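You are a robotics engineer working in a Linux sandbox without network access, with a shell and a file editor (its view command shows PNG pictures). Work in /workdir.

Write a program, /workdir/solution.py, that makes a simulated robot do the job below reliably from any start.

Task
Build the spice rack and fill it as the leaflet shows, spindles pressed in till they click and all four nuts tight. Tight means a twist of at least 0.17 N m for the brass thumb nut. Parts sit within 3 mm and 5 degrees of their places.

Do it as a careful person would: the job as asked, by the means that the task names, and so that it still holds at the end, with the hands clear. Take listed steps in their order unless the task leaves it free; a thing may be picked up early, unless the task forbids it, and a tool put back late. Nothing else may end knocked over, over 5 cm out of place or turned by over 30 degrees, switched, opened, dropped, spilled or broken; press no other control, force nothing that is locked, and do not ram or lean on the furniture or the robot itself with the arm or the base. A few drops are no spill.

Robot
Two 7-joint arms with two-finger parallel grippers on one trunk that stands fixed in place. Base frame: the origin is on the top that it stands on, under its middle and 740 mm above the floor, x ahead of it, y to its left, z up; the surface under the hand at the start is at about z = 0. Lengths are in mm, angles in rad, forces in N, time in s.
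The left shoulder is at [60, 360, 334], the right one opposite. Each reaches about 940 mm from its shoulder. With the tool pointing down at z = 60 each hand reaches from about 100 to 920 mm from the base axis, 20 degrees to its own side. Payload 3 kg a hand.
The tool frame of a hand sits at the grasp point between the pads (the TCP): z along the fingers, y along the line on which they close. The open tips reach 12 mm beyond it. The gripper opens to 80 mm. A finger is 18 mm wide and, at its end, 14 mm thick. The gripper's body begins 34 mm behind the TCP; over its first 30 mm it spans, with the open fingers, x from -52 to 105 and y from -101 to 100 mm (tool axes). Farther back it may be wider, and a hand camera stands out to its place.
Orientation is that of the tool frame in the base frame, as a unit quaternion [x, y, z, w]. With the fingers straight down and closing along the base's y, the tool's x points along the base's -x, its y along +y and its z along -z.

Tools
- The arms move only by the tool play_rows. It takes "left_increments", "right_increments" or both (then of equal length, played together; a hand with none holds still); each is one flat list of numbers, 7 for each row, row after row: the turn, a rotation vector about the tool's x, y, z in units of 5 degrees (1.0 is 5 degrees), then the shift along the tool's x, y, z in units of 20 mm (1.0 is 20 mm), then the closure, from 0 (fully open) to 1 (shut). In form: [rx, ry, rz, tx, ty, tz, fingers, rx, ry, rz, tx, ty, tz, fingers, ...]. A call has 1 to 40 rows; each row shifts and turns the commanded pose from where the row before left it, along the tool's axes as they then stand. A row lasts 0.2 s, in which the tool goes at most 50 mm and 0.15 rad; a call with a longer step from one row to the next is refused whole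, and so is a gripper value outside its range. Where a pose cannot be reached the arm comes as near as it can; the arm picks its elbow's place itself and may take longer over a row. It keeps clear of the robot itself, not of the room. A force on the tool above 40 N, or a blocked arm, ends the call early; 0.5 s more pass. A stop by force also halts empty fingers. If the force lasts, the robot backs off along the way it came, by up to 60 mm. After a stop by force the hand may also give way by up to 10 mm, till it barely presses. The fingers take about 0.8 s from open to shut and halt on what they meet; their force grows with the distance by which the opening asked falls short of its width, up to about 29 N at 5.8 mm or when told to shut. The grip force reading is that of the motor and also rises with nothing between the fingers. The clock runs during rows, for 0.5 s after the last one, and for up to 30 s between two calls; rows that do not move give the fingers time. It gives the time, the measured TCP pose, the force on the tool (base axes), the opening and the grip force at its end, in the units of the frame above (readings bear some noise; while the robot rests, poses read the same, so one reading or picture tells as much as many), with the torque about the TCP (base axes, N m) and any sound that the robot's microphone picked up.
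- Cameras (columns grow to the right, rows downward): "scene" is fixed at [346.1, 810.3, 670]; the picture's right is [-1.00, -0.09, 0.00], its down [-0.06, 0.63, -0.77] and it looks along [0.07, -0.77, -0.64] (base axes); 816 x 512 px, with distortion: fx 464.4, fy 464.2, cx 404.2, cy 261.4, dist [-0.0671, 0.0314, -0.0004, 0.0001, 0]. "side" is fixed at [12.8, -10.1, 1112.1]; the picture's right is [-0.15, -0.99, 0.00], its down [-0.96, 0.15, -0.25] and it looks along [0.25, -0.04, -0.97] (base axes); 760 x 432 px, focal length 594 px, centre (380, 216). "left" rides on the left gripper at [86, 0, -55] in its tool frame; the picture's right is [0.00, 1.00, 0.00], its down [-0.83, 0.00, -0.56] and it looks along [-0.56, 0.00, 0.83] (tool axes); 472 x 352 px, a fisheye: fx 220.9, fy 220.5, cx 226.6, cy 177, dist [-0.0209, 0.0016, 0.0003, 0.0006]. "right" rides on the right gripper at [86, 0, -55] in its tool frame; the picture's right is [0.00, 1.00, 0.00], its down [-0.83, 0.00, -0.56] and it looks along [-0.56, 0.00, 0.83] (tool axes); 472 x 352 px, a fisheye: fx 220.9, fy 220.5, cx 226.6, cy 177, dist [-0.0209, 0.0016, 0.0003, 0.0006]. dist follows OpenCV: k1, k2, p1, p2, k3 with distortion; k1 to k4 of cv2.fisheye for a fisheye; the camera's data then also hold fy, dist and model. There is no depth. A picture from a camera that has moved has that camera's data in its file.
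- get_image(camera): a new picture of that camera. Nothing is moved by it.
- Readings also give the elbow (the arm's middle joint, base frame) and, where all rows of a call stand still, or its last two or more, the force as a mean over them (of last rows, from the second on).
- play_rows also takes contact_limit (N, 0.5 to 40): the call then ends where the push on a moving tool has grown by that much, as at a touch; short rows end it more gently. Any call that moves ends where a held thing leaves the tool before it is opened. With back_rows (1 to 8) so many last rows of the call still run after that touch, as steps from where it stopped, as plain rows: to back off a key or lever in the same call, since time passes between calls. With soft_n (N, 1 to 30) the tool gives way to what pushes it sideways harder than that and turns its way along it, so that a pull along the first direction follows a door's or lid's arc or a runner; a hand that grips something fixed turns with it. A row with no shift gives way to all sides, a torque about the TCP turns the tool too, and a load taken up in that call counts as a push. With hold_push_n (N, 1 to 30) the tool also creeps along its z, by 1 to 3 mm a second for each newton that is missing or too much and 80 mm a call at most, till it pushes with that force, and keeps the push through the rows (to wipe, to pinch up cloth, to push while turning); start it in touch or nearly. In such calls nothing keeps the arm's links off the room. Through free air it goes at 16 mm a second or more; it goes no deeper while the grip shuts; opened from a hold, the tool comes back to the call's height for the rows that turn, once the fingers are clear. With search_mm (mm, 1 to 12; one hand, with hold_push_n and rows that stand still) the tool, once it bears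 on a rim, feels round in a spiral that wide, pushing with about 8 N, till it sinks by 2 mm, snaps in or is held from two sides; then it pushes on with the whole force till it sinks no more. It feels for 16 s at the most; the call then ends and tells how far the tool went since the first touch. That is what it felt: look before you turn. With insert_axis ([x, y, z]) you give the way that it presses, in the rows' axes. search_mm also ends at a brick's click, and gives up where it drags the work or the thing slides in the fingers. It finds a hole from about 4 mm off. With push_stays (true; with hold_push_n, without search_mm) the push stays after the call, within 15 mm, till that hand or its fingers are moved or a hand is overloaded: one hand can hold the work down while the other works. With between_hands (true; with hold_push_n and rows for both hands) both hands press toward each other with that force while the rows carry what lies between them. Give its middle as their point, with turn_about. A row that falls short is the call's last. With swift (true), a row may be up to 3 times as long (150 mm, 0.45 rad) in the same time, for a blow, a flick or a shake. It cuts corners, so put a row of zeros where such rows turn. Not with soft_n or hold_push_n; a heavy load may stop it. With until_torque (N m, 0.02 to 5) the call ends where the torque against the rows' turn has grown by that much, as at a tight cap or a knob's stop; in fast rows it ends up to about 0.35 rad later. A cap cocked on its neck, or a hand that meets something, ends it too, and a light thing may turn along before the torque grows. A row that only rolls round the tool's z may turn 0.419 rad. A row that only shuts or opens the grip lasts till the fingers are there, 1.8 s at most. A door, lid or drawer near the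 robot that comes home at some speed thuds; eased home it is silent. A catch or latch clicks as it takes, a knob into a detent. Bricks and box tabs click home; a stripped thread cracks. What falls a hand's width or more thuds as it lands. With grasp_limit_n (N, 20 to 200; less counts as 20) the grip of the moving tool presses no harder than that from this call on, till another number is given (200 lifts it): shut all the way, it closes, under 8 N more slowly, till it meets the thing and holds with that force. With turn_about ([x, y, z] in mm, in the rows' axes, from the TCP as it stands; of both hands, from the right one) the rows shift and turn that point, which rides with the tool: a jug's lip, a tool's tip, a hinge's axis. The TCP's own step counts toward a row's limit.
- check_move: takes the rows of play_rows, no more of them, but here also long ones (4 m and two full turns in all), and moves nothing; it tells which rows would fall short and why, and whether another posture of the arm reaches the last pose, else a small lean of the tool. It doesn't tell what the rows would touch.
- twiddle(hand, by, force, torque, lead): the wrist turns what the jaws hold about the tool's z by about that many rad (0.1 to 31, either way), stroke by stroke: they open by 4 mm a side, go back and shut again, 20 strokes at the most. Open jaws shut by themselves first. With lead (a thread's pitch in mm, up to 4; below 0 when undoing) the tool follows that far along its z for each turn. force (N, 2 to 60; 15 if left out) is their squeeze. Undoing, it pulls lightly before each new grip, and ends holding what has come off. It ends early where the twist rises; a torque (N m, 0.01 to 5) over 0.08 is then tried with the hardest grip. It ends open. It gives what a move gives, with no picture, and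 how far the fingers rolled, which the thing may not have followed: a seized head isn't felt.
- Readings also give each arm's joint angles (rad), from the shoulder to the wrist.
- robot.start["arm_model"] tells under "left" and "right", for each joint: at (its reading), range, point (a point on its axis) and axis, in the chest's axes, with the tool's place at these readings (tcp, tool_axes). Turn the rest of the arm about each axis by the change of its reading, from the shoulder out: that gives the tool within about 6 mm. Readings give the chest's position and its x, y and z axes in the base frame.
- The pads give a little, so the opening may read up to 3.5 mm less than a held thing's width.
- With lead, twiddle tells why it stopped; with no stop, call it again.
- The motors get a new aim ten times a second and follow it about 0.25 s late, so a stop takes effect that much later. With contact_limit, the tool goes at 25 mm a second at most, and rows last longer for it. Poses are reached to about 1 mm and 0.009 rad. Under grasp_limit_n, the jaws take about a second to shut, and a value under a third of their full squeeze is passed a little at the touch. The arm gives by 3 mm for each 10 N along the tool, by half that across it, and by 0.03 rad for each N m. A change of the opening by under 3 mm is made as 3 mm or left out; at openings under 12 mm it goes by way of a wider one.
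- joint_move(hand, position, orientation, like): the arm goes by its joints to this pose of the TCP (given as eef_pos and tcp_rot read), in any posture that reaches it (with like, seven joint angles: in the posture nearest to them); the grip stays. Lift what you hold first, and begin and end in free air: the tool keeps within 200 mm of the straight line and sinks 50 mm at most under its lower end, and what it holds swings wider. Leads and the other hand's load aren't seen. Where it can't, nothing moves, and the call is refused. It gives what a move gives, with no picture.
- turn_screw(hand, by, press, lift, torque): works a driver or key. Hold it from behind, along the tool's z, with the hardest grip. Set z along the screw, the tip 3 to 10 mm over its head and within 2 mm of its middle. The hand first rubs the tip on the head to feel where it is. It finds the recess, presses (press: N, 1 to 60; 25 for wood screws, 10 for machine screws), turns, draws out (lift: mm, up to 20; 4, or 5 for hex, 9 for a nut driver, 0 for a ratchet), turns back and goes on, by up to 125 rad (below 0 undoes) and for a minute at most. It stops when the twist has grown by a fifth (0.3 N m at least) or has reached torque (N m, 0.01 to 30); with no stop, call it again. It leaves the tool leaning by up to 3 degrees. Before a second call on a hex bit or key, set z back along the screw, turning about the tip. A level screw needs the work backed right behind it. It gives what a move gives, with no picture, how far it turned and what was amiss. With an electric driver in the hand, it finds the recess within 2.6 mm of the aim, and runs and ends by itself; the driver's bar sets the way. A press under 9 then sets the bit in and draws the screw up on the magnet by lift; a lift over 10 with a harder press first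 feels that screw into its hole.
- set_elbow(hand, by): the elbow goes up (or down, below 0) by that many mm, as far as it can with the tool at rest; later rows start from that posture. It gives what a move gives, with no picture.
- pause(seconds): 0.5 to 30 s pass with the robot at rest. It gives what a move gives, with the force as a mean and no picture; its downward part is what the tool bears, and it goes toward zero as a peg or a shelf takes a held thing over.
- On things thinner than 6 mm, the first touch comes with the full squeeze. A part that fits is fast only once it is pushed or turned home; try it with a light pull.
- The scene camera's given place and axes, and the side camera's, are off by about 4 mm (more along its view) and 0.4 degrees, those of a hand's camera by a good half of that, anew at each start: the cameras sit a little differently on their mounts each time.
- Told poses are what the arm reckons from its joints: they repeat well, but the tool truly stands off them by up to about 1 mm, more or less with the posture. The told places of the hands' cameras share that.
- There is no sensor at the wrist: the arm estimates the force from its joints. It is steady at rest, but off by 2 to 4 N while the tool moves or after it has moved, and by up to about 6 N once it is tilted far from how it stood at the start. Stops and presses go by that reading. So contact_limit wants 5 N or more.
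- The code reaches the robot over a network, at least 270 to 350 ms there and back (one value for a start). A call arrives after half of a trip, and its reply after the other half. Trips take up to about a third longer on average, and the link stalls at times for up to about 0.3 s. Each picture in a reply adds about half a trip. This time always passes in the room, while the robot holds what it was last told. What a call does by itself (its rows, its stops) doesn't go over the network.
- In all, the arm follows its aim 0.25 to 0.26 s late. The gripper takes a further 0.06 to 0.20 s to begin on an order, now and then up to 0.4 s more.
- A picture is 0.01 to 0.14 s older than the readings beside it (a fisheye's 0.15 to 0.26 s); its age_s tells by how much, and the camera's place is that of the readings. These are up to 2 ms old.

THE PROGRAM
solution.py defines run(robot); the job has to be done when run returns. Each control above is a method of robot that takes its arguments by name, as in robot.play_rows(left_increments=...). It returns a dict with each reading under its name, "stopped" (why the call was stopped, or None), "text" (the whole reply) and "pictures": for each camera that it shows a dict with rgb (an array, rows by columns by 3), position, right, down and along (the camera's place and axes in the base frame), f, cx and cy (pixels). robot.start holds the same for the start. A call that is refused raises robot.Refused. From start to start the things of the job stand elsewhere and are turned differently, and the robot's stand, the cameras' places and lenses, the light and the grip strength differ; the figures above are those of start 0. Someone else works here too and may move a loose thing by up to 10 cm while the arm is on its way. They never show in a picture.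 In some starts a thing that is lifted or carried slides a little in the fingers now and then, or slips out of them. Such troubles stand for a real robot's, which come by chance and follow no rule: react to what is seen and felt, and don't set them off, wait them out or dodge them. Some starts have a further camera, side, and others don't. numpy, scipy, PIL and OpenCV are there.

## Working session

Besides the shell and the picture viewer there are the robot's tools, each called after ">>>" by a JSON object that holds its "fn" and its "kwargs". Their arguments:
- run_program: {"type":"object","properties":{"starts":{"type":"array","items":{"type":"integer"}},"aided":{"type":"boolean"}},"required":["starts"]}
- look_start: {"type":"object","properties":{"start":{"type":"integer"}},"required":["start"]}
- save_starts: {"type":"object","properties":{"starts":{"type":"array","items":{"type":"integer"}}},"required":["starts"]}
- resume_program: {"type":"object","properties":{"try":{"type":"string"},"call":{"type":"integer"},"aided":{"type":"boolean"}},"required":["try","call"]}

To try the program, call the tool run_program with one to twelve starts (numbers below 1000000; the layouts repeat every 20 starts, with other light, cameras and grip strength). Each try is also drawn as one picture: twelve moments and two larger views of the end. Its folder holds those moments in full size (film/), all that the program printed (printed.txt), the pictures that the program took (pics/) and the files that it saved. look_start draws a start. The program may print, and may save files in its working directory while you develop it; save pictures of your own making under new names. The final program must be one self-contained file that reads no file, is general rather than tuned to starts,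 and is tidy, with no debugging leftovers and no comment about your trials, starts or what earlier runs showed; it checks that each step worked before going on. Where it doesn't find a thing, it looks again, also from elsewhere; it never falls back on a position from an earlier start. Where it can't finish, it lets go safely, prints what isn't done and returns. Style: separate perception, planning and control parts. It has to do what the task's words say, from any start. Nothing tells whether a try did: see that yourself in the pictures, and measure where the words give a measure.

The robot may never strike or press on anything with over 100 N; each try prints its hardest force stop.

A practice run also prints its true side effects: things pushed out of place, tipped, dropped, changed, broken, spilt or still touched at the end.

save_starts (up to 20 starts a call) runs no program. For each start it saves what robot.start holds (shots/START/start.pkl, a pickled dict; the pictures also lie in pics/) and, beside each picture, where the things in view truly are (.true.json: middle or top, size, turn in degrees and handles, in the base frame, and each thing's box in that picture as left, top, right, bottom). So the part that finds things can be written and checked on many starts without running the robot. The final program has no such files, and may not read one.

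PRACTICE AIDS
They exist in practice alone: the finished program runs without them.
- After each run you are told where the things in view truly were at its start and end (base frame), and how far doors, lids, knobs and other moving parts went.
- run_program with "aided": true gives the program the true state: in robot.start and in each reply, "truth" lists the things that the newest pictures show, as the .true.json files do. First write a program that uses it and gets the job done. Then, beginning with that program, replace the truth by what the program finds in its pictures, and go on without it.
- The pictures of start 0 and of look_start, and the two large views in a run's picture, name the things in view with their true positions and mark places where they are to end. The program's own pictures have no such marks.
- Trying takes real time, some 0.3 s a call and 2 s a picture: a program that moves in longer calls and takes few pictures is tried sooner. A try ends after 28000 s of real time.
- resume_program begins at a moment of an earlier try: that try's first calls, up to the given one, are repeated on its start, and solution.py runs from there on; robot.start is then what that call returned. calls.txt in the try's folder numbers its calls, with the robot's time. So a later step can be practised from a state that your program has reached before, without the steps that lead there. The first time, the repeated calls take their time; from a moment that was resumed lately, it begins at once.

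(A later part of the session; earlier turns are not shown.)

```bash
cd /workdir; cat src/f_grasps.py
```

```text
# ======================================================================================================
# Planning: grasps and transfers
# ======================================================================================================

DOWN = turn(y=np.pi)
CEILING = 108.0
TABLE_HALF_WIDTH = 420.0
TILTS = (0.0, 0.12, 0.24, 0.36, 0.48, 0.62, 0.76, 0.9, 1.1, 1.3, 1.5)


def raised(frame, height):
    return shift(z=height) @ frame


def tips_below(tilt):
    """How far the fingertips reach below the TCP of a hand that tilts about the line on which its jaws close."""
    return 12 * np.cos(tilt) + 9 * np.abs(np.sin(tilt))


def height_span(solids):
    heights = [solid.frame[2, 3] + side * solid.extent[2] for solid in solids for side in (1, -1)]
    return min(heights), max(heights)


def spins(count):
    return [turn(z=2 * np.pi * i / count) for i in range(count)]


def flips(height):
    return spins(2) + [spin @ shift(z=height) @ turn(x=np.pi) for spin in spins(2)]


def lying_grasps(radius, height, lower_height):
    """Grasps that take a round part where it lies: most of them can stand it up, the others only move it."""
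    choices = [(height, tilt, 2 + abs(tilt - 0.8)) for tilt in TILTS[5:]] + [(lower_height, tilt, 3.5) for tilt in (1.57, 1.95, 2.3)]
    grasps = []
    for z, tilt, cost in choices:
        offset = max(1.5 + tips_below(np.pi / 2 - tilt) - radius, 0)
        grasps += [(side * offset, z + offset / np.tan(tilt), side * tilt, cost) for side in (1, -1)]
    return grasps


class Hold:
    """How a kind of part is held: the TCP's height on it, the jaws' reading, and the freedom that is left.

    `turns` are the motions that leave the part as it is, and `offsets` maps places along the part to how
    unwelcome they are. The hand may tilt about the line on which its jaws close. `further` lists grasps
    of last resort, each as offset, height, tilt and cost. Jaws that come down askew by one of the `skews`
    swing the part into line as they close. All of it refers to the part in the stance.
    """

    def __init__(self, height, width, turns, offsets, most_tilt, yaws=(0.0,), skews=(0.0,), spare=18.0, further=(),
                 stance=np.eye(4)):
        self.width, self.wide, self.loose, self.turns = width, width + spare, width + min(spare - 5, 22), np.array(turns)
        tilts = sorted({sign * tilt for tilt in TILTS for sign in (1, -1) if tilt <= most_tilt})
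        choices = [(x, max(height, 1.5 + tips_below(t)), t, cost + 2.5 * abs(t)) for x, cost in offsets.items() for t in tilts]
        choices = list(itertools.product(choices + list(further), yaws, skews))
        self.costs = np.array([cost + abs(skew) for (*_, cost), _, skew in choices])
        self.approaches, self.grasps = (
            inverse(stance) @ [on_table(x, 0, yaw + share * skew, z) @ DOWN @ turn(y=t) for (x, z, t, _), yaw, skew in choices]
            for share in (1, 0))


ACROSS = (np.pi / 2, -np.pi / 2)
NUT_BY_THE_TIPS = [(4, 16, 0.9, 3.5), (4, 18.5, 0.95, 4), (3, 21.2, 1.0, 4.5), (6, 21.2, 1.0, 5.5)]
NUT_BY_ITS_FOOT = [(-2.5, 0.5, 0.8 - np.pi, 3)]
RAIL_HOLD = Hold(13.5, 19.3, spins(2), {0: 0, -25: 0.5, 25: 0.5, -50: 1.2, 50: 1.2, -85: 3.0, 85: 3.0, -110: 5.0, 110: 5.0}, 0.9)
HOLDS = {
    'shelf': Hold(24.5, 12.5, spins(1), {0: 0}, 0.24, yaws=ACROSS, spare=27),
    'back board': Hold(50, 8.6, flips(60), {-28: 0, 0: 0.4, 28: 0.6, -55: 0.6, 55: 1.0, -85: 2.0, 85: 2.0}, 1.1),
    'spindle': Hold(54, 12.8, spins(24), {0: 0}, 0.9, further=lying_grasps(6.5, 48, 24)),
    'end board': Hold(44, 21.6, flips(50), {0: 0, -16: 0.5, 16: 0.5, -37: 3.0, 37: 3.0}, 1.3),
    'grooved rail': RAIL_HOLD,
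    'bored rail': RAIL_HOLD,
    'nut': Hold(NUT_HEIGHT, 20.6, spins(24), {0: 0}, 0.9, further=lying_grasps(10.5, 8, 7) + NUT_BY_THE_TIPS + NUT_BY_ITS_FOOT),
    **{jar: Hold(85, 43.5, spins(24), {0: 0}, 0.48, further=lying_grasps(22, 85, 25)) for jar in JARS},
}
FLAT_HOLDS = {
    'back board': Hold(13.5, 59.6, flips(60), {0: 0, -20: 0.5, 20: 0.5}, 0.9, stance=STANCES['back board'][FLAT]),
    'end board': Hold(16.5, 49.6, flips(50), {-28: 0, 28: 0, 0: 1.0}, 0.9, stance=STANCES['end board'][FLAT]),
}
SKEW_HOLD = Hold(44, 21.6, flips(50), {0: 3, -25: 3.5, 25: 3.5}, 0.76, skews=(0.4, -0.4, 0.75, -0.75), spare=42)
LYING_HOLDS = {
    'spindle': [Hold(6.5, 67.5, spins(2), {0: 3}, 0.62, yaws=ACROSS, spare=12, stance=STANCES['spindle'][ON_END]),
                Hold(6.5, 12.8, spins(2), {0: 3, -20: 3.5, 20: 3.5}, 0.62, yaws=(0, np.pi), skews=(0.35, -0.35, 0.7, -0.7),
                     spare=32, stance=STANCES['spindle'][ON_END])],
    'back board': [Hold(13.5, 59.6, flips(60), {-50: 3, 50: 3, -75: 4, 75: 4, -100: 5, 100: 5}, 0.76, stance=STANCES['back board'][FLAT])],
    'end board': [Hold(16.5, 49.6, flips(50), {0: 3, -35: 3.5, 35: 3.5}, 0.76, skews=(0, 0.4, -0.4), spare=30,
                       stance=STANCES['end board'][FLAT])],
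    'nut': [Hold(10.5, 16.6, spins(2), {0: 3}, 0.76, yaws=ACROSS, stance=STANCES['nut'][ON_END])],
    **{jar: [Hold(30, 43.5, spins(2), {0: 3, -30: 3.5, 30: 3.5}, 0.76, yaws=(0, np.pi), skews=(0, 0.3, -0.3, 0.6, -0.6),
                  spare=36, stance=STANCES[jar][ON_END])] for jar in JARS},
}
UNSTEADY = ('back board', 'spindle')


def hold_for(thing):
    return FLAT_HOLDS[thing.kind] if thing.kind in BOARDS and thing.stance == FLAT else HOLDS[thing.kind]


def rough_holds(thing):
    """Holds that only serve to get a thing out of a tight place."""
    if thing.stance == UPRIGHT:
        return [SKEW_HOLD] if thing.kind == 'end board' else []
    return LYING_HOLDS.get(thing.kind, [])


class Seat:
    """Where a kind of part belongs on the shelf.

    `entry` tells how far above that it meets what it goes into, and `resting` how far above that it
    comes to rest before it is pressed or turned home.
    """

    def __init__(self, kind, place, entry, resting=0.0):
        self.kind, self.place, self.entry, self.resting = kind, place, entry, resting


def seats_of(jar_order):
    """The leaflet's steps, in their order."""
    return [Seat('back board', shift(0, STUD_Y, 12), 6),
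            *(Seat('spindle', shift(x, -STUD_Y, 8), 10, 1.5) for x in SPINDLE_X),
            *(Seat('end board', on_table(x, 0, np.pi / 2, SHELF_TOP), 71) for x in (STUD_X, -STUD_X)),
            Seat('grooved rail', shift(0, STUD_Y, 68), 21), Seat('bored rail', shift(0, -STUD_Y, 68), 21),
            *(Seat('nut', shift(x * STUD_X, y * STUD_Y, 78), 11, 6) for x, y in ((1, 1), (-1, -1), (1, -1), (-1, 1))),
            *(Seat(f'{colour} jar', shift(x, 0, 10), 8) for colour, x in zip(jar_order, POCKET_X))]


class Stop:
    """One end of a transfer: the part's pose, and the arm's postures above it and at it."""

    def __init__(self, cost, frame=None, postures=None):
        self.cost, self.frame, self.postures = cost, frame, postures


def stops_at(space, frames, grasps, opening, lifts, near=None):
    """For each grasp, the easiest way down to a part that may stand in any of the poses; the first lift is preferred."""
    hand = hand_spheres(opening)
    tools = frames @ grasps[:, None]
    tilts = np.arccos(np.clip(-tools[..., 2, 2], -1, 1))
    costs = 6 * shortfall(tools[..., 2, 3] - tips_below(tilts), -1, 1.4) + 2 * ramp(tilts, 0.9, 1.5)
    costs[(np.abs(tools[..., 2, 1]) > 0.1) | (tilts > 1.55)] = np.inf
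    sound = np.isfinite(costs)
    if sound.any():
        costs[sound] += 2 * shortfall(space.hand_gaps(tools[sound], hand), 1.4, 8)
    postures, strains = np.zeros(costs.shape + (2, 7)), np.full(costs.shape, np.inf)
    for lift, extra in zip(lifts, (0.0, 1.0)):
        wanted = np.isfinite(costs) & (strains.min(1, keepdims=True) > 2 * extra)
        if wanted.any():
            found, strain = space.reach(np.stack([raised(tools[wanted], lift), tools[wanted]], 1), hand)
            better = strain + extra < strains[wanted]
            postures[wanted] = np.where(better[:, None, None], found, postures[wanted])
            strains[wanted] = np.minimum(strain + extra, strains[wanted])
    costs += strains
    order = costs if near is None else costs + 0.25 * posture_distance(postures[:, :, 0], near)
    return [Stop(costs[i, j], frames[j], postures[i, j]) for i, j in enumerate(order.argmin(1))]


class Transfer:
    """One arm takes a thing by one of a hold's grasps to a goal: its seat, or for the time being a spot on the table."""

    def __init__(self, arm, thing, hold, index, start, end, goal, seat):
        self.arm, self.thing, self.hold, self.start, self.end, self.goal, self.seat = arm, thing, hold, start, end, goal, seat
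        self.approach, self.grasp, self.cost = hold.approaches[index], hold.grasps[index], hold.costs[index] + start.cost + end.cost


def bother_of_moving(thing):
    return 0.8 + thing.shape[0].half[0] / 70


def can_twirl(grasp):
    return tilt_of(DOWN @ grasp) < 0.11


def cheapest(options):
    options = [option for option in options if option is not None and np.isfinite(option.cost)]
    return min(options, key=lambda option: option.cost, default=None)


class Planner:
    """Chooses arms, grasps and places to put things by, from what is believed about the table."""

    def __init__(self, arms, bench):
        self.arms, self.bench = arms, bench

    def space(self, arm, *without, alone=False):
        return Space(arm.chain, arm.other.chain, self.bench.solids(*without), None if alone else arm.other.body())

    def stops(self, arm, thing, hold, frame, grasps, opening, seat=None, without=(), near=None):
        """The ways down to a thing, if it stood at the frame."""
        space = self.space(arm, thing, *without, alone=True)
        solids = [solid.moved(frame) for solid in thing.shape]
        space.things += solids[thing.kind == 'shelf':]
        bottom, top = height_span(solids)
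        least_lift = max(seat.entry + 14 if seat else 0, (top - bottom) / 2 + 25 if top > 93 and not seat else 0, 36)
        full_lift = CEILING - bottom
        found = stops_at(space, frame @ hold.turns, grasps, opening, (max(full_lift, least_lift), least_lift), near)
        if seat and seat.kind == 'nut':
            for stop, grasp in zip(found, grasps):
                stop.cost += self._twirling(space, stop, grasp) if np.isfinite(stop.cost) else 0
        return found

    @staticmethod
    def _twirling(space, stop, grasp):
        """The strain of turning the hand all round over a stud; a hand that leans has to come again for that."""
        if not can_twirl(grasp):
            return 4.0 if tilt_of(DOWN @ grasp) > 0.55 else np.inf
        postures = np.tile(stop.postures[1], (16, 1))
        postures[:, 6] = np.linspace(space.chain.low[6], space.chain.high[6], 16)
        of_hand, _, spare = space.gaps(postures, hand_spheres(36))
        return float(shortfall(of_hand.min(), 1.0, 1.5) + 1.5 * shortfall(spare.min(), 6, 35))

    def transfer(self, things, goal, seat=None, without=(), hold=None):
        """The easiest way for one arm to bring one of the things straight to the goal."""
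        hold, best = hold or hold_for(things[0]), None
        on_stud = seat and seat.kind == 'nut' and things[0].seat is seat
        for low, high in ((-1, 0.0),) if on_stud else ((-1, 0.65), (0.65, 1.7), (1.7, np.inf)):
            chosen = np.flatnonzero((hold.costs > low) & (hold.costs <= high))
            for arm in self.arms:
                if not len(chosen) or best and best.cost < low + 0.6:
                    continue
                ends = self.stops(arm, things[0], hold, goal, hold.grasps[chosen], hold.loose, seat, without)
                usable = [(i, end) for i, end in zip(chosen, ends) if hold.costs[i] + end.cost < (best.cost if best else np.inf)]
                for thing in things if usable else ():
                    approaches = hold.approaches[[i for i, _ in usable]]
                    starts = self.stops(arm, thing, hold, thing.frame, approaches, hold.wide, thing.seat, without)
                    best = cheapest([best] + [Transfer(arm, thing, hold, i, start, end, goal, seat)
                                              for (i, end), start in zip(usable, starts)])
        return best

    def _table_poses(self, thing, bearing):
        """Footings for a thing on the table before the robot, the spheres that it fills there, and how unhandy each is.

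        A toppled part is best laid with its top towards a shoulder, and with room there for a leaning hand.
        """
        top = bearing[:3, 2] * (1, 1, 0)
        spheres = thing.bulk.moved(bearing).spheres(25)
        if not is_upright(bearing):
            yaws = np.arange(-4, 4) * np.pi / 4
            spheres = np.vstack([spheres, [(*(85 * top + side * np.cross(top, (0, 0, 70)))[:2], 85, 18) for side in (-1, 0, 1)]])
        else:
            yaws = [0.0] if thing.shape[0].is_round else yaw_of(thing.frame) + np.arange(-6, 6) * np.pi / 12
        frames = np.array([on_table(x, y, yaw) for yaw in yaws for x in range(160, 560, 20) for y in range(-400, 401, 20)])
        centres = spheres[:, :3] @ frames[:, :3, :3].transpose(0, 2, 1) + frames[:, None, :3, 3]
        ways = np.array([arm.chain.shoulder[:2] - frames[:, :2, 3] for arm in self.arms])
        reach = np.linalg.norm(ways, axis=-1)
        costs = ((np.maximum(330 - reach, 0) + np.maximum(reach - 640, 0)).sum(0) / 100
                 + np.linalg.norm(frames[:, :2, 3] - (330, 0), axis=1) / 700
                 - 0.8 * ((unit(ways) * (frames[:, :2, :3] @ top)).sum(-1) * ramp(reach, 300, 450)).max(0))
        kept = (np.abs(centres[..., 1]) + spheres[:, 3]).max(1) < TABLE_HALF_WIDTH
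        return frames[kept], (centres[kept], spheres[:, 3]), costs[kept]

    @staticmethod
    def _best_apart(frames, costs, count):
        best = []
        while len(best) < count and np.isfinite(costs.min()):
            best.append(frames[costs.argmin()])
            alike = frames[:, :2, 0] @ best[-1][:2, 0] > 0.8
            costs[alike & (np.linalg.norm(frames[:, :2, 3] - best[-1][:2, 3], axis=1) < 70)] = np.inf
        return best

    def free_spots(self, thing, bearing, count, shun=()):
        """Poses for a thing with a bearing on the open table, the roomiest and handiest first."""
        frames, spheres, costs = self._table_poses(thing, bearing)
        costs += 2 * shortfall(gap_to_solids(*spheres, self.bench.solids(thing) + self.bench.fixed + list(shun)), 22, 110)
        return [frame @ bearing for frame in self._best_apart(frames, costs, count)]

    def spots_for_load(self, arm, stance=None):
        """Where an arm can set down what it holds, the easiest first.

        Unless a stance is asked for, a spindle is best laid down and all else stood up.
        """
        thing = arm.load
        spots = [] if arm.taken_from is None else [(4.0, arm.taken_from)]
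        for index, bearing in enumerate(STANCES[thing.kind]):
            unwelcome = 3.0 * ((index == UPRIGHT) == (thing.kind == 'spindle') if stance is None else index != stance)
            spots += [(unwelcome + 0.15 * rank, spot) for rank, spot in enumerate(self.free_spots(thing, bearing, 12))]
< truncated 25 characters >elf.stops(arm, thing, arm.hold, spot, inverse(thing.place)[None], arm.hold.loose)[0].cost
                 for cost, spot in spots]
        return [spots[i][1] for i in np.argsort(costs) if np.isfinite(costs[i])]

    def has_room(self, thing, frame):
        spheres = thing.bulk.moved(frame).spheres(25)
        return gap_to_solids(spheres[None, :, :3], spheres[:, 3], self.bench.solids(thing))[0] > 5

    def sites(self, count):
        """Poses for the shelf that leave a hand room to turn over each stud, even if parts have to make way."""
        bench = self.bench
        frames, spheres, costs = self._table_poses(bench.shelf, np.eye(4))
        studs = np.array([(x, y, 130) for x in (-STUD_X, STUD_X) for y in (-STUD_Y, STUD_Y)])
        studs = studs @ frames[:, :3, :3].transpose(0, 2, 1) + frames[:, None, :3, 3]
        costs += (2 * shortfall(gap_to_solids(studs, 145.0, bench.fixed + bench.leaflet.solids()), 0, 70)
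                  + shortfall(gap_to_solids(*spheres, bench.solids(bench.shelf, *bench.loose())), 25, 90))
        for thing in bench.loose():
            costs += bother_of_moving(thing) * (1 - 0.9 * ramp(gap_to_solids(*spheres, thing.solids()), 22, 23))
        return self._best_apart(frames, costs, count)

    def in_the_way(self, site):
        """The loose parts that stand on a site for the shelf."""
        spheres = self.bench.shelf.shape[0].moved(site).spheres(25)
        return [thing for thing in self.bench.loose() if gap_to_solids(spheres[None, :, :3], spheres[:, 3], thing.solids()) < 17]

    def aside(self, thing, shun=(), bearing=None, holds=None):
        """A transfer of a loose thing to a free spot, with the bearing that it has unless another is given."""
        spots, options = self.free_spots(thing, thing.bearing if bearing is None else bearing, 6, shun), []
        for hold in [hold_for(thing), *rough_holds(thing)] if holds is None else holds:
            for spot in spots:
                options.append(self.transfer([thing], spot, hold=hold))
                if options[-1] and options[-1].end.cost < 1.5:
                    break
            if any(option and option.cost < 5 for option in options):
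                break
        return cheapest(options)

    def eased(self, transfer, things):
        """The transfer, unless it is hard to begin and a rough hold gets one of the things into the open more easily."""
        if transfer and transfer.start.cost < 3:
            return transfer
        return cheapest([transfer] + [self.aside(thing, holds=rough_holds(thing)) for thing in things])

    def relay(self, things, goal, seat, bound):
        """A first leg to a free spot from where the thing can be brought to the goal, if both cost less than the bound."""
        best, (count, easy) = None, (6, 1.5) if things[0].stance == UPRIGHT else (25, 2.5)
        for spot in self.free_spots(things[0], things[0].bearing, count):
            second = self.transfer([Thing(things[0].kind, spot)], goal, seat, things)
            first = second and second.cost < bound - 1.5 and self.transfer(things, spot)
            if first and first.cost + second.cost + 1.5 < bound:
                best, bound = first, first.cost + second.cost + 1.5
                if max(second.start.cost, first.end.cost) < easy:
                    break
        return best

    def clearing(self, things, goals, seat=None, shun=()):
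        """A transfer that takes a loose thing out of the way, so that one of the things gets to one of the goals."""
        places = [thing.frame for thing in things] + goals[:1]
        distances = {other: min(other.solids()[0].distance(place[:3, 3]) for place in places) for other in self.bench.loose()}
        for other in sorted(distances, key=distances.get):
            if other not in things and distances[other] < 240:
                if any(self.transfer(things, goal, None if index else seat, [other]) for index, goal in enumerate(goals)):
                    radius = max(distances[other] + 50, 130)
                    best = self.aside(other, [*shun, *(cylinder(radius, (0, 50), None, *place[:2, 3]) for place in places)])
                    if best:
                        return best
        return None

    def righting(self, thing, seat):
        """A transfer that gets a toppled part a step nearer to its seat.

        A flat board is first stood on its end. A nut that is upside down is let go on its rim, and falls on its side.
        """
        bearing = np.eye(4)
        if thing.support:
            return self.aside(thing)
        if thing.kind in BOARDS and thing.stance == FLAT:
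            bearing = STANCES[thing.kind][ON_END]
        elif thing.stance == UPSIDE_DOWN:
            bearing = NUT_ON_ITS_RIM
        if is_upright(bearing) and thing.kind in ('nut', *UNSTEADY):
            goals = [self.bench.shelf.frame @ seat.place]
            direct = self.transfer([thing], goals[0], seat)
        else:
            goals, seat = self.free_spots(thing, bearing, 2), None
            direct = self.aside(thing, bearing=bearing, holds=[hold_for(thing)])
        if not goals or direct and direct.start.cost < 3:
            return direct
        return (self.eased(self.relay([thing], goals[0], seat, direct.cost if direct else np.inf) or direct, [thing])
                or self.clearing([thing], goals[:1] + self.free_spots(thing, thing.bearing, 2), seat))

    def next_transfer(self, seat):
        """What to do next so that the seat gets its part."""
        things = [thing for thing in self.bench.of(seat.kind) if not thing.fitted and not thing.missing]
        things = [thing for thing in things if thing.support is self.bench.shelf] or things
        for thing in [thing for thing in things if thing.stance != UPRIGHT]:
            things.remove(thing)
            transfer = self.righting(thing, seat)
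            if transfer:
                return transfer
        if not things:
            return None
        goal = self.bench.shelf.frame @ seat.place
        direct = self.transfer(things, goal, seat)
        if direct and (direct.cost < 3 or direct.thing.seat is seat) or seat.kind in UNSTEADY:
            return direct or self.clearing(things, [goal], seat)
        return (self.eased(self.relay(things, goal, seat, direct.cost if direct else np.inf) or direct, things)
                or self.clearing(things, [goal] + self.free_spots(things[0], np.eye(4), 2), seat))

    def hardship(self, frame, seats, bound):
        """How hard the rack would be to build on a shelf at the frame; infinite once that passes the bound."""
        shelf, total = self.bench.shelf, 0.0
        place, shelf.place = shelf.place, frame
        for seat in seats[11:7:-1] + seats[5::-1]:
            thing, hold = self.bench.of(seat.kind)[0], HOLDS[seat.kind]
            if thing.support is None:
                easy = hold.costs < 0.7
                cost = min(stop.cost + extra for arm in self.arms for extra, stop in zip(hold.costs[easy], self.stops(
                    arm, thing, hold, frame @ seat.place, hold.grasps[easy], hold.loose, seat, self.bench.loose())))
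            else:
                transfer = self.transfer(self.bench.of(seat.kind), frame @ seat.place, seat, self.bench.loose())
                cost = transfer.cost if transfer else np.inf
            total += max(cost - 1.5, 0)
            if total >= bound:
                break
        shelf.place = place
        return total if total < bound else np.inf

    def better_site(self, seats):
        """Where the shelf has to go for the hands to get at it, or None if it may stay."""
        shelf, best = self.bench.shelf, None
        bound = self.hardship(shelf.frame, seats, np.inf) - 4
        note(f'hardship {bound + 4:.1f}', 2)
        for site in self.sites(8) if bound > 0 else ():
            bother = sum(map(bother_of_moving, self.in_the_way(site)))
            if bother < bound and self.transfer([shelf], site, without=self.bench.loose()):
                hardship = bother + self.hardship(site, seats, bound - bother)
                note(f'  site {np.round(site[:2, 3])} {np.degrees(yaw_of(site)):.0f} {bother:.1f} {hardship:.1f}', 3)
                if hardship < bound:
                    best, bound = site, hardship - 1
        return best

    def towards_site(self, site):
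        """What to do next so that the shelf gets to the site."""
        shelf = self.bench.shelf
        shun = [shelf.shape[0].grown(15).moved(site)]
        for thing in self.in_the_way(site):
            return self.aside(thing, shun) or self.clearing([thing], self.free_spots(thing, thing.bearing, 2, shun), shun=shun)
        return self.transfer([shelf], site) or self.clearing([shelf], [site], shun=shun)

    def hemmed_in(self, seats):
        """A transfer that takes a part away from where the growing rack would shut it in."""
        bench = self.bench
        loose = bench.loose()
        for thing in loose:
            if bench.shelf.solids()[0].distance(thing.frame[:3, 3]) < 140:
                hold = hold_for(thing)
                rack = [Thing(seat.kind, seat.place, bench.shelf) for seat in seats[:[s.kind for s in seats].index(thing.kind)]]
                bench.things += rack
                later = min(stop.cost + extra for arm in self.arms for extra, stop in zip(
                    hold.costs, self.stops(arm, thing, hold, thing.frame, hold.grasps, hold.wide, None, loose)))
                del bench.things[-len(rack):]
                if later > 3.5:
                    best = self.aside(thing)
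                    if best and best.cost < later - 1:
                        return best
        return None


# ======================================================================================================
# Planning: travel and places to look from
# ======================================================================================================

UNSEEN = [box((-100, 800), 2000, (0, 130)), box((440, 800), 2000, (0, 270))]
LOOKOUTS = [(170, 50), (400, 90), (400, 330), (350, 560), (130, 650)]
FURTHER_LOOKOUTS = [(280, -40), (470, 200), (280, 220), (300, 430), (480, 470), (240, 660), (0, 620)]
LOOKOUT_HEIGHT = 420.0


class Navigator:
    """Finds routes for the arms, and postures from which to look."""

    def __init__(self, bench):
        self.bench, self.random = bench, np.random.default_rng(0)

    def space(self, arm):
        unseen = UNSEEN if self.bench.leaflet.missing else []
        return Space(arm.chain, arm.other.chain, self.bench.solids() + unseen, arm.other.body())

    def route(self, arm, goal):
        """Keeps above the height of all parts and well clear of everything, as far as there is a way to."""
        high, hand = self.space(arm), arm.hand()
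        lowest = (arm.chain.spheres([arm.posture, goal], hand)[1][..., 2] - hand[:, 3]).min()
        if lowest > CEILING - 18:
            high.things.append(box((-200, 800), 2000, (0, CEILING - 25)))
        for space, margins in ((high, (25, 30, 15)), (self.space(arm), (20, 25, 8)), (self.space(arm), (12, 16, 2))):
            route = space.route(arm.posture, goal, hand, margins, self.random)
            if route:
                return route
        return None

    def ways_aside(self, arm, postures, hand):
        """Postures for the other arm that leave room for these, the best first; none if there is room."""
        def room(spheres):
            return min(gap_to_spheres(*spheres_of, spheres[None, :, :3], spheres[:, 3]).min(), 130)

        other = arm.other
        spheres_of = np.concatenate(arm.chain.spheres(postures, hand), 1), np.append(arm.chain.body[:, 3], hand[:, 3])
        rests = resting_postures(other.chain)
        rooms = np.array([room(other.chain.filled(rest, other.hand())) for rest in rests])
        if other.tool[2, 3] > 380 and room(other.body()) > rooms.max() - 8:
            return []
        return rests[np.argsort(4 * np.arange(len(rests)) - rooms)]

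    def lookouts(self):
        """Two rounds of spots to look from; the second differs each time."""
        return LOOKOUTS, FURTHER_LOOKOUTS + self.random.uniform(-35, 35, np.shape(FURTHER_LOOKOUTS))

    def lookout(self, arm, x, y):
        """A posture that has the camera look straight down from high above a spot, or None."""
        heading = np.arctan2(y - arm.chain.shoulder[1], x - arm.chain.shoulder[0])
        turns = np.array([0, 0.8, -0.8])
        tools = [[on_table(x, y, heading + np.pi / 2 + angle, LOOKOUT_HEIGHT) @ turn(x=np.pi) @ inverse(arm.lens.seat)]
                 for angle in turns]
        postures, strains = self.space(arm).reach(tools, arm.hand())
        best = (strains + np.abs(turns)).argmin()
        return postures[best, 0] if np.isfinite(strains[best]) else None

    def _ease(self, space, postures, hand):
        return space.strain(postures, hand) + 2 * shortfall(space.gaps(postures, hand)[0], 10, 20)

    def round_of(self, arm, frame):
        """Four postures above a thing that differ only by the wrist's turn."""
        space, hand, chain = self.space(arm), arm.hand(), arm.chain
        space.other = None
        heading = np.arctan2(*(frame[:2, 3] - chain.shoulder[:2])[::-1])
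        choices = np.array(list(itertools.product((0, 70, -70), (0, 70, -70), (0, 0.3, -0.3, 0.55))))
        tools = [[on_table(*frame[:2, 3], heading, 160 + 60 * abs(tilt)) @ shift(x, y) @ DOWN @ turn(y=tilt)] for x, y, tilt in choices]
        postures, strains = space.reach(tools, hand)
        rounds = np.repeat(postures, 4, 1)
        rounds[..., 6] = (chain.low[6] + chain.high[6]) / 2 + np.array([-2.2, -0.75, 0.75, 2.2])
        costs = strains + self._ease(space, rounds.reshape(-1, 7), hand).reshape(-1, 4).max(1) + np.abs(choices) @ (0.01, 0.01, 2)
        return rounds[costs.argmin()] if np.isfinite(costs.min()) else []

    def side_view(self, arm, posture, target):
        """A posture near the given one from which the camera sees a point from another side, or None."""
        space, chain = self.space(arm), arm.chain
        choices = np.array(list(itertools.product((1.57, -1.57, 1.05, -1.05, 2.1, -2.1), (0, 60))))
        tools = np.array([raised(chain.forward(posture)[0], height) @ turn(z=angle) for angle, height in choices])
        seeds = posture + np.outer(choices[:, 0], np.eye(7)[6]) * chain.roll_sense
        postures, reached = chain.solve(tools, np.clip(seeds, chain.low, chain.high))
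        eyes = (tools @ arm.lens.seat)[:, :3, 3]
        hidden = [nearest_hit(eye, unit(target - eye)[None], space.things)[0] < np.linalg.norm(target - eye) - 30 for eye in eyes]
        costs = (self._ease(space, postures, arm.hand()) + np.abs(np.abs(choices[:, 0]) - 1.57) + choices[:, 1] / 200
                 + 0.15 * posture_distance(postures, arm.posture) + 1.5 * np.array(hidden) + np.where(reached, 0, np.inf))
        return postures[costs.argmin()] if np.isfinite(costs.min()) else None
```

```bash
cd /workdir; cat dev/u6.py; cat dev/dropsp.py; cat dev/tops.py; cat dev/u5.py; cat dev/common.py; cat dev/build.sh; grep -c ok dev/lmc1.txt; grep -v " ok " dev/lmc1.txt; sed -n 115,135p src/c2_search.py
```

```text
from common import *
import sol,sys,time
from sol import *
S=pickle.load(open('tops.pkl','rb'))
MODE=int(os.environ.get('M',0)); IN,OUT,CL=[float(x) for x in os.environ.get('P','3,9,.3').split(',')]
class Ridges:
    def __init__(s,views,others):
        s.views=views
        s.images=[np.log(v.relative()) for v in views]
        s.free=[(v.sight(v.hand(4.0)+others,v.limbs)==FAR).astype(np.float32) for v in views]
    def score(s,middles,axes):
        P=middles[:,None]+np.linspace(-21,21,7)[:,None]*axes[:,None]; total,weight=0,5.
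        for v,im,fr in zip(s.views,s.images,s.free):
            ray=unit(P-v.eye); across=np.cross(ray,axes[:,None]); sine=np.linalg.norm(across,axis=-1)
            px=v.pixels(P); step=v.pixels(P+unit(across))-px
            Q=(px[None]+np.array([-OUT,-IN,IN,OUT])[:,None,None,None]*step).astype(np.float32)
            C=np.stack([np.concatenate([cv2.remap(im,q[i:i+30000],None,cv2.INTER_LINEAR) for i in range(0,len(q),30000)]) for q in Q]); F=np.concatenate([cv2.remap(fr,Q[1][i:i+30000],None,cv2.INTER_LINEAR) for i in range(0,len(px),30000)])
            a,b=C[1]-C[0],C[2]-C[3]
            if MODE==0: e=np.minimum(np.linalg.norm(a,axis=-1),np.linalg.norm(b,axis=-1))/1.7
            else:
                f=lambda d:np.clip(d[...,0]+np.maximum(d[...,0]-d[...,2],0)*(MODE==2),-CL,CL)
                e=np.minimum(f(a),f(b)) if MODE<3 else (f(a)+f(b))/2 
            w=F*sine; total=total+(w*np.minimum(e,CL)).sum(1); weight=weight+w.sum(1)
        return total/weight
def find(vs,B,sup):
    R=Ridges(vs,B.fixed+[x for t in B.things if not t.root.missing for x in t.solids()[t is sup:]]); slab=sup.shape[0]; top=2*slab.half[2]; out=[]
    g=np.stack(np.meshgrid(*[np.arange(-h,h+1,3.) for h in slab.half[:2]],[0]),-1).reshape(-1,3)+slab.frame[:3,3]*(1,1,0)
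    for z,A in((34,[(0,0,1.)]),(6,[(np.cos(a),np.sin(a),0) for a in np.arange(24)*np.pi/24])):
        M=carry(sup.frame,g+(0,0,top+z)); sc=np.array([R.score(M,np.tile(sup.frame[:3,:3]@a,(len(M),1))) for a in A])
        j,i=np.unravel_index(sc.argmax(),sc.shape); far=np.linalg.norm(g-g[i],axis=1)>25
        out.append((round(float(sc.max()),2),np.round(g[i,:2]).astype(int).tolist(),round(j*7.5),round(float(sc[:,far].max()),2)))
    return out
if __name__=='__main__':
  for i,(run,call,B,vs,sup,loc,t) in enumerate(S):
    t0=time.time(); print(i,run[9:],sup.kind[0],np.round(loc).astype(int),find(vs,B,sup),'%.0fs'%(time.time()-t0),flush=True)


import pickle as _pk
_insert = Job.insert; _rng = None; _count = [0]; _samples = open('tops.stream', 'wb')
def _truth_near(views, point):
    T = [t for v in views[::-1] for t in v.truth or [] if 'spindle' in t['name']]
    T = [t for t in T if t['tilt'] > 20] or T
    return min(T, key=lambda t: np.linalg.norm(np.array(t['centre'][:2]) - point[:2]) + 100 * (t['tilt'] < 20), default=None)
_look = Arm.look
def look(self):
    v = _look(self); v.truth = self.robot.truth; v.call = self.robot.n; return v
Arm.look = look
def insert(self, arm, seat):
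    global _rng
    _rng = _rng or np.random.default_rng(int(self.arms[0].robot.start['pictures']['left']['rgb'].astype(int).sum()))
    B, thing = self.bench, arm.load
    thing.drops = getattr(thing, 'drops', 0) + 1
    if seat.kind != 'spindle' or thing.drops > 4: return _insert(self, arm, seat)
    support = B.shelf if _rng.uniform() < .6 else B.holder
    for k in range(30):
        xy = seat.place[:2, 3] + (0, 15) + _rng.normal(0, (22, 10)) if support is B.shelf else np.array([_rng.uniform(-55, 55), _rng.uniform(30, 48)])
        if any(np.linalg.norm(xy - t.place[:2, 3]) < 22 for t in B.of('spindle') if t.support is support): continue
        stop = self.planner.stops(arm, thing, arm.hold, support.frame @ shift(*xy, 70), inverse(thing.place)[None], arm.hold.loose, near=arm.posture)[0]
        if stop.cost < 3: break
    else: return _insert(self, arm, seat)
    self.make_way(arm, stop.postures); self.go(arm, stop.postures[0])
    arm.line(raised(arm.aim, max(-_rng.uniform(25, 70), 100 - arm.aim[2, 3])))
    point = arm.tool[:3, 3]
    arm.open_to(50); arm.play([arm.aim] * 5); arm.load = None
    arm.line(raised(arm.aim, 60))
    views = self.views_all_round(arm, support) or self.views_all_round(arm.other, support)
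    B.follow_up(views, support)
    t = _truth_near(views, point); local = carry(inverse(support.frame), np.array(t['centre'], float))
    note(f'DROP over {support.kind} {np.round(xy)} -> {np.round(local)} tilt {t["tilt"]} yaw {t["yaw"] + 90 - np.degrees(yaw_of(support.frame)):.0f}', 2)
    _pk.dump(([v.call for v in views], support.kind, t), _samples); _samples.flush()
    thing.place, thing.support, thing.seat, thing.missing, thing.fallen = on_table(*point[:2]), None, None, True, True
    B.things.append(thing)
    TRUTH(self, thing, support, t, local, views)
    raise Changed('dropped')
def TRUTH(self, thing, support, t, local, views):
    top = support.shape[0].half[2] * 2
    if local[2] > 12 and t['tilt'] > 20:
        thing.place = on_table(*local[:2], np.radians(t['yaw'] + 90) - yaw_of(support.frame), top) @ STANCES['spindle'][1]
        thing.support, thing.missing, thing.fallen = support, False, False
Job.insert = insert
def work(self):
    self.persist(self.get_bearings)
    site = self.planner.better_site(self.seats)
    with suppress(Setback):
        if site is not None: self.persist(lambda: self.move_shelf(site))
    for i, seat in enumerate(self.seats[:4]):
        self.get_clear()
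        try: self.persist(lambda: self.fill(seat))
        except Setback as e:
            note(f'GAVE UP {seat.kind}: {e}', 0)
            for arm in self.arms:
                self.get_clear()
                if arm.load: arm.open_to(70); arm.load = None
            for t in self.bench.missing(): self.bench.things.remove(t)
            for t in self.bench.of('spindle'):
                if t.stance != UPRIGHT: t.fitted = True
        self.misfits = 0
        for arm in self.arms: arm.chain.failed.clear()
Job.work = work
ATTEMPTS = 7
from common import *
import sol,glob,sys
from sol import *
def samples(prefix=('031',)):
    for d in sorted(sum((glob.glob(f'/workdir/runs/{p}*') for p in prefix),[])):
        run=d.split('/')[-1]
        if not os.path.exists(d+'/tops.stream'): continue
        S={s[0][-1]:s for s in stream(d+'/tops.stream') if s[0]}
        for call,B,vs,target,A in states(run):
            if call in S and target is not None and target.kind==S[call][1]:
                B.follow_up(vs,target); t=S.pop(call)[2]
                yield run,call,B,vs,target,carry(inverse(target.frame),np.array(t['centre'],float)),t
if __name__=='__main__':
    sol.note=lambda *a:None
    out=[]
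    for run,call,B,vs,sup,loc,t in samples():
        if loc[2]>12 and abs(loc[1])<70 and abs(loc[0])<150: out.append((run,call,B,vs,sup,loc,t))
    pickle.dump(out,open('tops.pkl','wb')); print(len(out))
from common import *
import sol,sys
from sol import *
S=pickle.load(open('tops.pkl','rb')); ims=[];lab=[]
for i in map(int,sys.argv[1:]):
    run,call,B,vs,sup,loc,t=S[i]
    for v in (vs+vs)[:4]:
        ims.append(rect(v,sup.frame@shift(z=22),(-140,140),(-70,70),.8,0 or 1000)); lab.append(f'{i} {np.round(loc)}' if v is vs[0] else '')
sheet('o.png',ims,4,1,lab)
print([(i,s[4].kind[0],int(s[5][2])) for i,s in enumerate(S)])
import pickle, json, glob, numpy as np, cv2
from PIL import Image
def load(s): return pickle.load(open(f'/workdir/shots/{s}/start.pkl','rb'))
def truth(s):
    T={}
    for f in glob.glob(f'/workdir/shots/{s}/pics/*.true.json'):
        for t in json.load(open(f))['things']:
            T[(t['name'],tuple(t['centre']))]=t
    return sorted(T.values(),key=lambda t:t['name'])
def save(name,img,scale=1):
    if scale!=1: img=cv2.resize(img,None,fx=scale,fy=scale,interpolation=cv2.INTER_CUBIC)
    Image.fromarray(np.ascontiguousarray(img).astype(np.uint8)).save('/workdir/dev/'+name)
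import os
def pic(run,n):
    f=sorted(glob.glob(f'/workdir/runs/{run}*/pics/{n:03d}_*.png'))[0] if isinstance(n,int) else glob.glob(f'/workdir/runs/{run}*/pics/{n}.png')[0]
    d=json.load(open(f[:-4]+'.json')); d={k:(np.array(v) if isinstance(v,list) else v) for k,v in d.items()}
    d['rgb']=np.array(Image.open(f).convert('RGB')); return d
def sheet(name,ims,cols=2,scale=2,labels=None):
    ims=[cv2.resize(i,None,fx=scale,fy=scale,interpolation=cv2.INTER_CUBIC) for i in ims]
    if labels:
        for i,l in zip(ims,labels): cv2.putText(i,str(l),(3,18),0,0.6,(255,0,255),2)
    H=max(i.shape[0] for i in ims);W=max(i.shape[1] for i in ims)
    ims=[np.pad(i,((0,H-i.shape[0]),(0,W-i.shape[1]),(0,0))) for i in ims]
    while len(ims)%cols: ims.append(ims[0]*0)
    save(name,np.vstack([np.hstack(ims[i:i+cols]) for i in range(0,len(ims),cols)]))
def project(c,P):
    P=np.asarray(P,float)-c['position']
    x,y,z=P@c['right'],P@c['down'],P@c['along']
    if c.get('model')=='fisheye':
        r=np.hypot(x,y)+1e-12; th=np.arctan2(r,z); k=c['dist']; t2=th*th
        s=th*(1+t2*(k[0]+t2*(k[1]+t2*(k[2]+t2*k[3]))))/r
        a,b=x*s,y*s
    else:
        a,b=x/z,y/z
        if 'dist' in c:
            k1,k2,p1,p2,k3=c['dist']; r2=a*a+b*b; m=1+r2*(k1+r2*(k2+r2*k3))
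            a,b=a*m+2*p1*a*b+p2*(r2+2*a*a), b*m+p1*(r2+2*b*b)+2*p2*a*b
    return np.stack([c['cx']+c['f']*a,c['cy']+c.get('fy',c['f'])*b],-1)
def plane(c,o,u,v,ur,vr,res):
    U,V=np.meshgrid(np.arange(ur[0],ur[1],res),np.arange(vr[1],vr[0],-res))
    P=np.array(o)+U[...,None]*np.array(u)+V[...,None]*np.array(v)
    q=project(c,P).astype(np.float32)
    return cv2.remap(c['rgb'],q[...,0],q[...,1],cv2.INTER_CUBIC)
def top(c,x,y,yaw,z,ur,vr,res,grid=10):
    a=np.radians(yaw); im=plane(c,[x,y,z],[np.cos(a),np.sin(a),0],[-np.sin(a),np.cos(a),0],ur,vr,res)
    if grid:
      for u in range(int(np.ceil(ur[0]/grid))*grid,ur[1],grid):
        for v in range(int(np.ceil(vr[0]/grid))*grid,vr[1],grid):
            cv2.circle(im,(int(round((u-ur[0])/res)),int(round((vr[1]-v)/res))),2 if u==0 or v==0 else 1,(0,0,255),-1)
    return im
from scipy.optimize import least_squares
def tri(obs):
    r=least_squares(lambda P:np.concatenate([project(c,P)-np.array(u) for c,u in obs]),[300,0,50.])
    return np.round(r.x,1),np.round(np.abs(r.fun).max(),1)
def onz(c,u,z):
    r=least_squares(lambda P:project(c,[P[0],P[1],z])-np.array(u),c['position'][:2]+c['along'][:2]*100); return np.round(r.x,1)
def stream(f):
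    out=[]; f=open(f,'rb')
    while True:
        try: out.append(pickle.load(f))
        except Exception: return out
def log(run):
    if os.path.exists(f'/workdir/runs/{run}/log.stream'): o=stream(f'/workdir/runs/{run}/log.stream'); return o[0],o[1:]
    return pickle.load(open((glob.glob(f'/workdir/runs/{run}/log.pkl') or glob.glob(f'/workdir/runs/{run}*/log.pkl'))[0],'rb'))
def pics(run):
    return [list(r['pictures'].values())[0] for n,k,r in log(run)[1] if n=='get_image']
def views(run):
    import sol
    st,items=log(run); rd=dict(st)
    class R: start=st
    A={h:sol.Arm(R,h,rd) for h in('left','right')}; V=[]; A['left'].other=A['right']; A['right'].other=A['left']
    for i,(n,k,r) in enumerate(items):
        if isinstance(r,str): continue
        rd.update(r)
        if n=='get_image' and k['camera'] in A:
            a=A[k['camera']]; v=sol.View(r['pictures'][a.name],a.lens,a.tool,a.opening,np.concatenate([a.body()[:(a.chain.links<=3).sum()],a.other.body()])); v.name=a.name; v.call=i+1; v.truth=r.get('truth'); V.append(v)
    return V,A,st
def draw(v,solids,others=(),scale=2,reach=3):
    import sol
    im=cv2.resize(v.rgb,None,fx=scale,fy=scale,interpolation=cv2.INTER_CUBIC)
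    e=sol.Edges(v,list(solids),list(others)+v.hand(loaded=False),reach,{})
    m=e.misses(np.eye(4),None)
    for p,f,d in zip(v.pixels(e.points),e.found,m):
        cv2.circle(im,tuple(np.round((p+.5)*scale-.5).astype(int).tolist()),1,(0,255,0) if f and abs(d)<1.2 else (255,0,0) if f else (0,0,255),-1)
    return im
def rect(v,F,ur,vr,res,grid=10):
    "picture on the plane xy of frame F"
    import sol
    U,W=np.meshgrid(np.arange(ur[0],ur[1],res),np.arange(vr[1],vr[0],-res))
    q=v.pixels(sol.carry(F,np.stack([U,W,0*U],-1))).astype(np.float32)
    im=cv2.remap(v.rgb,q[...,0],q[...,1],cv2.INTER_CUBIC)
    for u in range(int(np.ceil(ur[0]/grid))*grid,int(ur[1]),grid):
        for w in range(int(np.ceil(vr[0]/grid))*grid,int(vr[1]),grid):
            cv2.circle(im,(int(round((u-ur[0])/res)),int(round((vr[1]-w)/res))),2 if u==0 or w==0 else 1,(0,0,255),-1)
    return im
def fitdims(make,p0,views,others=(),rounds=4,reach=(6,3,2,2)):
    "make(p)->solids; fits p by edges"
    import sol
    p=np.array(p0,float)
    for r in reach:
        S=make(p); E=[]
        for v in views:
            for i,s in enumerate(S):
                if s.colour is None: continue
                rest=[sol.Solid(x.frame,x.half,x.is_round,None) if j!=i else x for j,x in enumerate(S)]
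                e=sol.Edges(v,rest,list(others)+v.hand(),r,{}); E.append((i,e,s.local(e.points)/s.half))
        def res(q):
            S=make(q)
            return np.concatenate([(e.places-(e.normals*e.view.pixels(sol.carry(S[i].frame,l*S[i].half))).sum(1))[e.found] for i,e,l in E]+[(q-p0)*.02])
        o=least_squares(res,p,loss='cauchy',f_scale=r/4); p=o.x
    return np.round(p,2),round(float(np.median(np.abs(o.fun))),2)
def calibrated(run,S0,last=27):
    import sol
    V,A,st=views(run)
    for h in A:
        vs=[v for v in V if v.name==h and v.call<last and v.eye[2]<300]
        A[h].shelf=sol.Fit(sol.SHAPES['shelf'],S0,vs,[],sol.STANDING,(10,6,3,2,2),calibrate=True).frame
    return {v.call:v for v in V},A
NAMES={'rack shelf board':'shelf','gallery spindle':'spindle','brass thumb nut':'nut','paprika jar':'red jar','turmeric jar':'yellow jar','oregano jar':'green jar','pepper jar':'black jar'}
def true_things(s):
    import sol
    out=[]
    for t in truth(s%20):
        k=NAMES.get(t['name'],t['name'])
        out.append(sol.Thing(k,sol.on_table(*t['centre'][:2],np.radians(t['yaw']+(90 if k=='end board' else 0)),t['foot_top_z'][0])))
        if k=='back board': out.append(sol.Thing('holder',out[-1].frame@sol.shift(z=-16)))
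    return out
def state(run,call):
    "bench and views as they were at a follow_up/take_stock after the call"
    import sol
    V,A,st=views(run); rec=[r for r in stream(f'/workdir/runs/{run}/states.stream') if r[0]==call and r[1]!='load'][-1]
    B=sol.Bench(sol.POLE+A['left'].chain.stand+A['right'].chain.stand); B.things=[]
    for k,p,s,m,f,*fl in rec[4]:
        t={'leaflet':B.leaflet,'shelf':B.shelf,'holder':B.holder}.get(k) or sol.Thing(k); t.place,t.missing,t.fitted=p,m,f; t.fallen=bool(fl and fl[0])
        t.support={'shelf':B.shelf,'holder':B.holder}.get(s); B.things.append(t)
    vs=[v for v in V if v.call<=call][-rec[2]:]
    for v,(e,l) in zip(vs,rec[5]): v.lens.error=e; v.lens.is_calibrated=abs(e[0,3])>0; v.load=[sol.Solid(*x) for x in l]
    return B,vs,(B.things[rec[3]] if rec[3] is not None else None),A
def crop(v,p,size,im=None,scale=1):
    u=(v.pixels(np.array(p,float))+.5)*scale-.5; return cv2.getRectSubPix(v.rgb if im is None else im,(size*scale,size*scale),tuple(map(float,u)))
def wire(v,solids,scale=3,im=None,col=(0,255,0)):
    import sol
    if im is None: im=cv2.resize(v.rgb,None,fx=scale,fy=scale,interpolation=cv2.INTER_CUBIC)
    for s in solids:
        P,_=sol.rim_of(s,v.eye,1.2)
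        for p in v.pixels(P): cv2.circle(im,tuple(np.round((p+.5)*scale-.5).astype(int).tolist()),0,col,-1)
    return im
def states(run,tag='follow'):
    "yields (call, bench, views, target, arms) for each recorded state"
    import sol
    V,A,st=views(run)
    for rec in stream(f'/workdir/runs/{run}/states.stream'):
        if rec[1]!=tag: continue
        B=sol.Bench(sol.POLE+A['left'].chain.stand+A['right'].chain.stand); B.things=[]
        for row in rec[4]:
            k,p,s,m,f=row[:5]
            t={'leaflet':B.leaflet,'shelf':B.shelf,'holder':B.holder}.get(k) or sol.Thing(k); t.place,t.missing,t.fitted=p,m,f
            t.fallen=len(row)>5 and row[5]
            t.support={'shelf':B.shelf,'holder':B.holder}.get(s); B.things.append(t)
        vs=[v for v in V if v.call<=rec[0]][-rec[2]:]
        for v,(e,l) in zip(vs,rec[5]): v.lens.error=e; v.lens.is_calibrated=abs(e[0,3])>0; v.load=[sol.Solid(*x) for x in l]
        yield rec[0],B,vs,(B.things[rec[3]] if rec[3] is not None else None),A
def error(thing,vs):
    "true minus believed, in the thing's axes; yaw; true tilt"
    import sol
    kind,frame=thing.kind,thing.frame
    if kind=='holder': kind,frame='back board',frame@sol.shift(z=16)
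    T=[t for v in vs[::-1] for t in v.truth or [] if NAMES.get(t['name'],t['name'])==kind]
    if not T: return None
    t=min(T,key=lambda t:np.linalg.norm(frame[:2,3]-t['centre'][:2]))
    d=(t['yaw']+90*(kind=='end board')-np.degrees(sol.yaw_of(frame))+90)%180-90
    e=(np.array(t['centre'])-frame[:3,3])@frame[:3,:3]
    return np.array([e[0],e[1],0 if sol.SHAPES[kind][0].is_round else d]) if np.hypot(*e[:2])<110 else None
def job_at(run,call):
    "a Job with the bench of the last recorded state up to the call"
    import sol
    st=pickle.load(open(f'/workdir/runs/{run}/log.stream','rb'))
    rec=[r for r in stream(f'/workdir/runs/{run}/states.stream') if r[0]<=call and r[1]!='load'][-1]
    class R: start=st
    J=sol.Job(R); B=J.bench; B.things=[]
    for row in rec[4]:
        kk,p,s,m,f=row[:5]
        t={'leaflet':B.leaflet,'shelf':B.shelf,'holder':B.holder}.get(kk) or sol.Thing(kk); t.place,t.missing,t.fitted=p,m,f
        t.support={'shelf':B.shelf,'holder':B.holder}.get(s); B.things.append(t)
    return J
#!/bin/bash
# usage: build.sh [tail files in dev/...]   (no args = final file)
cd /workdir; cat src/*.py > dev/sol.py; cp dev/sol.py solution.py
for f in "$@"; do cat dev/$f.py >> solution.py; done
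python3 -m py_compile solution.py
143
10 FAIL ['bored rail [[507, -1]]->[282, 1]'] Sshr0 grr5 162s
32 FAIL ['nut [[134, 439]]->[376, 388]'] Senr0 Snur0 Sshr2 60s
117 FAIL ['grooved rail [[68, 526]]->[303, -149]'] Sshl0 nul2> nur3> 39s
                weight = weight + seen.sum(-1)
        return (0.7, 0.8) @ (total / weight).mean(-1)

    def lying_jars(self, colour, count):
        """The likeliest footings of a jar that lies, each with a score up to about 1."""
        lids, offers = cv2.blur(self.footprints(colour, 26, 35), (3, 3)), []
        for peak in self.peaks(lids, count, 30):
            lid = on_table(*self.grid[peak])
            for step, yaws in ((4, np.arange(-24, 24) * np.pi / 24), (1.5, np.arange(-4, 5) * 0.025)):
                near = np.array([lid @ on_table(x * step, y * step, yaw) for x in range(-3, 4) for y in range(-3, 4) for yaw in yaws])
                scores = self._jar_pattern(colour, near @ shift(-38) @ STANCES[f'{colour} jar'][ON_END])
                lid = near[scores.argmax()]
            offers.append((scores.max(), lid @ shift(-38)))
        return sorted(offers, key=lambda offer: -offer[0])

    def diagram(self):
        """A score, the leaflet's pose, and the colours of its row of jar lids from left to right."""
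        height, pitch = DIAGRAM_DISCS[0, 2], DIAGRAM_DISCS[1, 0] - DIAGRAM_DISCS[0, 0]
        maps = {colour: cv2.GaussianBlur(self.footprints(colour, height, height), (0, 0), 1.2) for colour in COLOURS}
        best = (-np.inf, None, None)
        for red, green in itertools.product(*(self.peaks(maps[colour], 8, 25) for colour in ('red', 'green'))):
```

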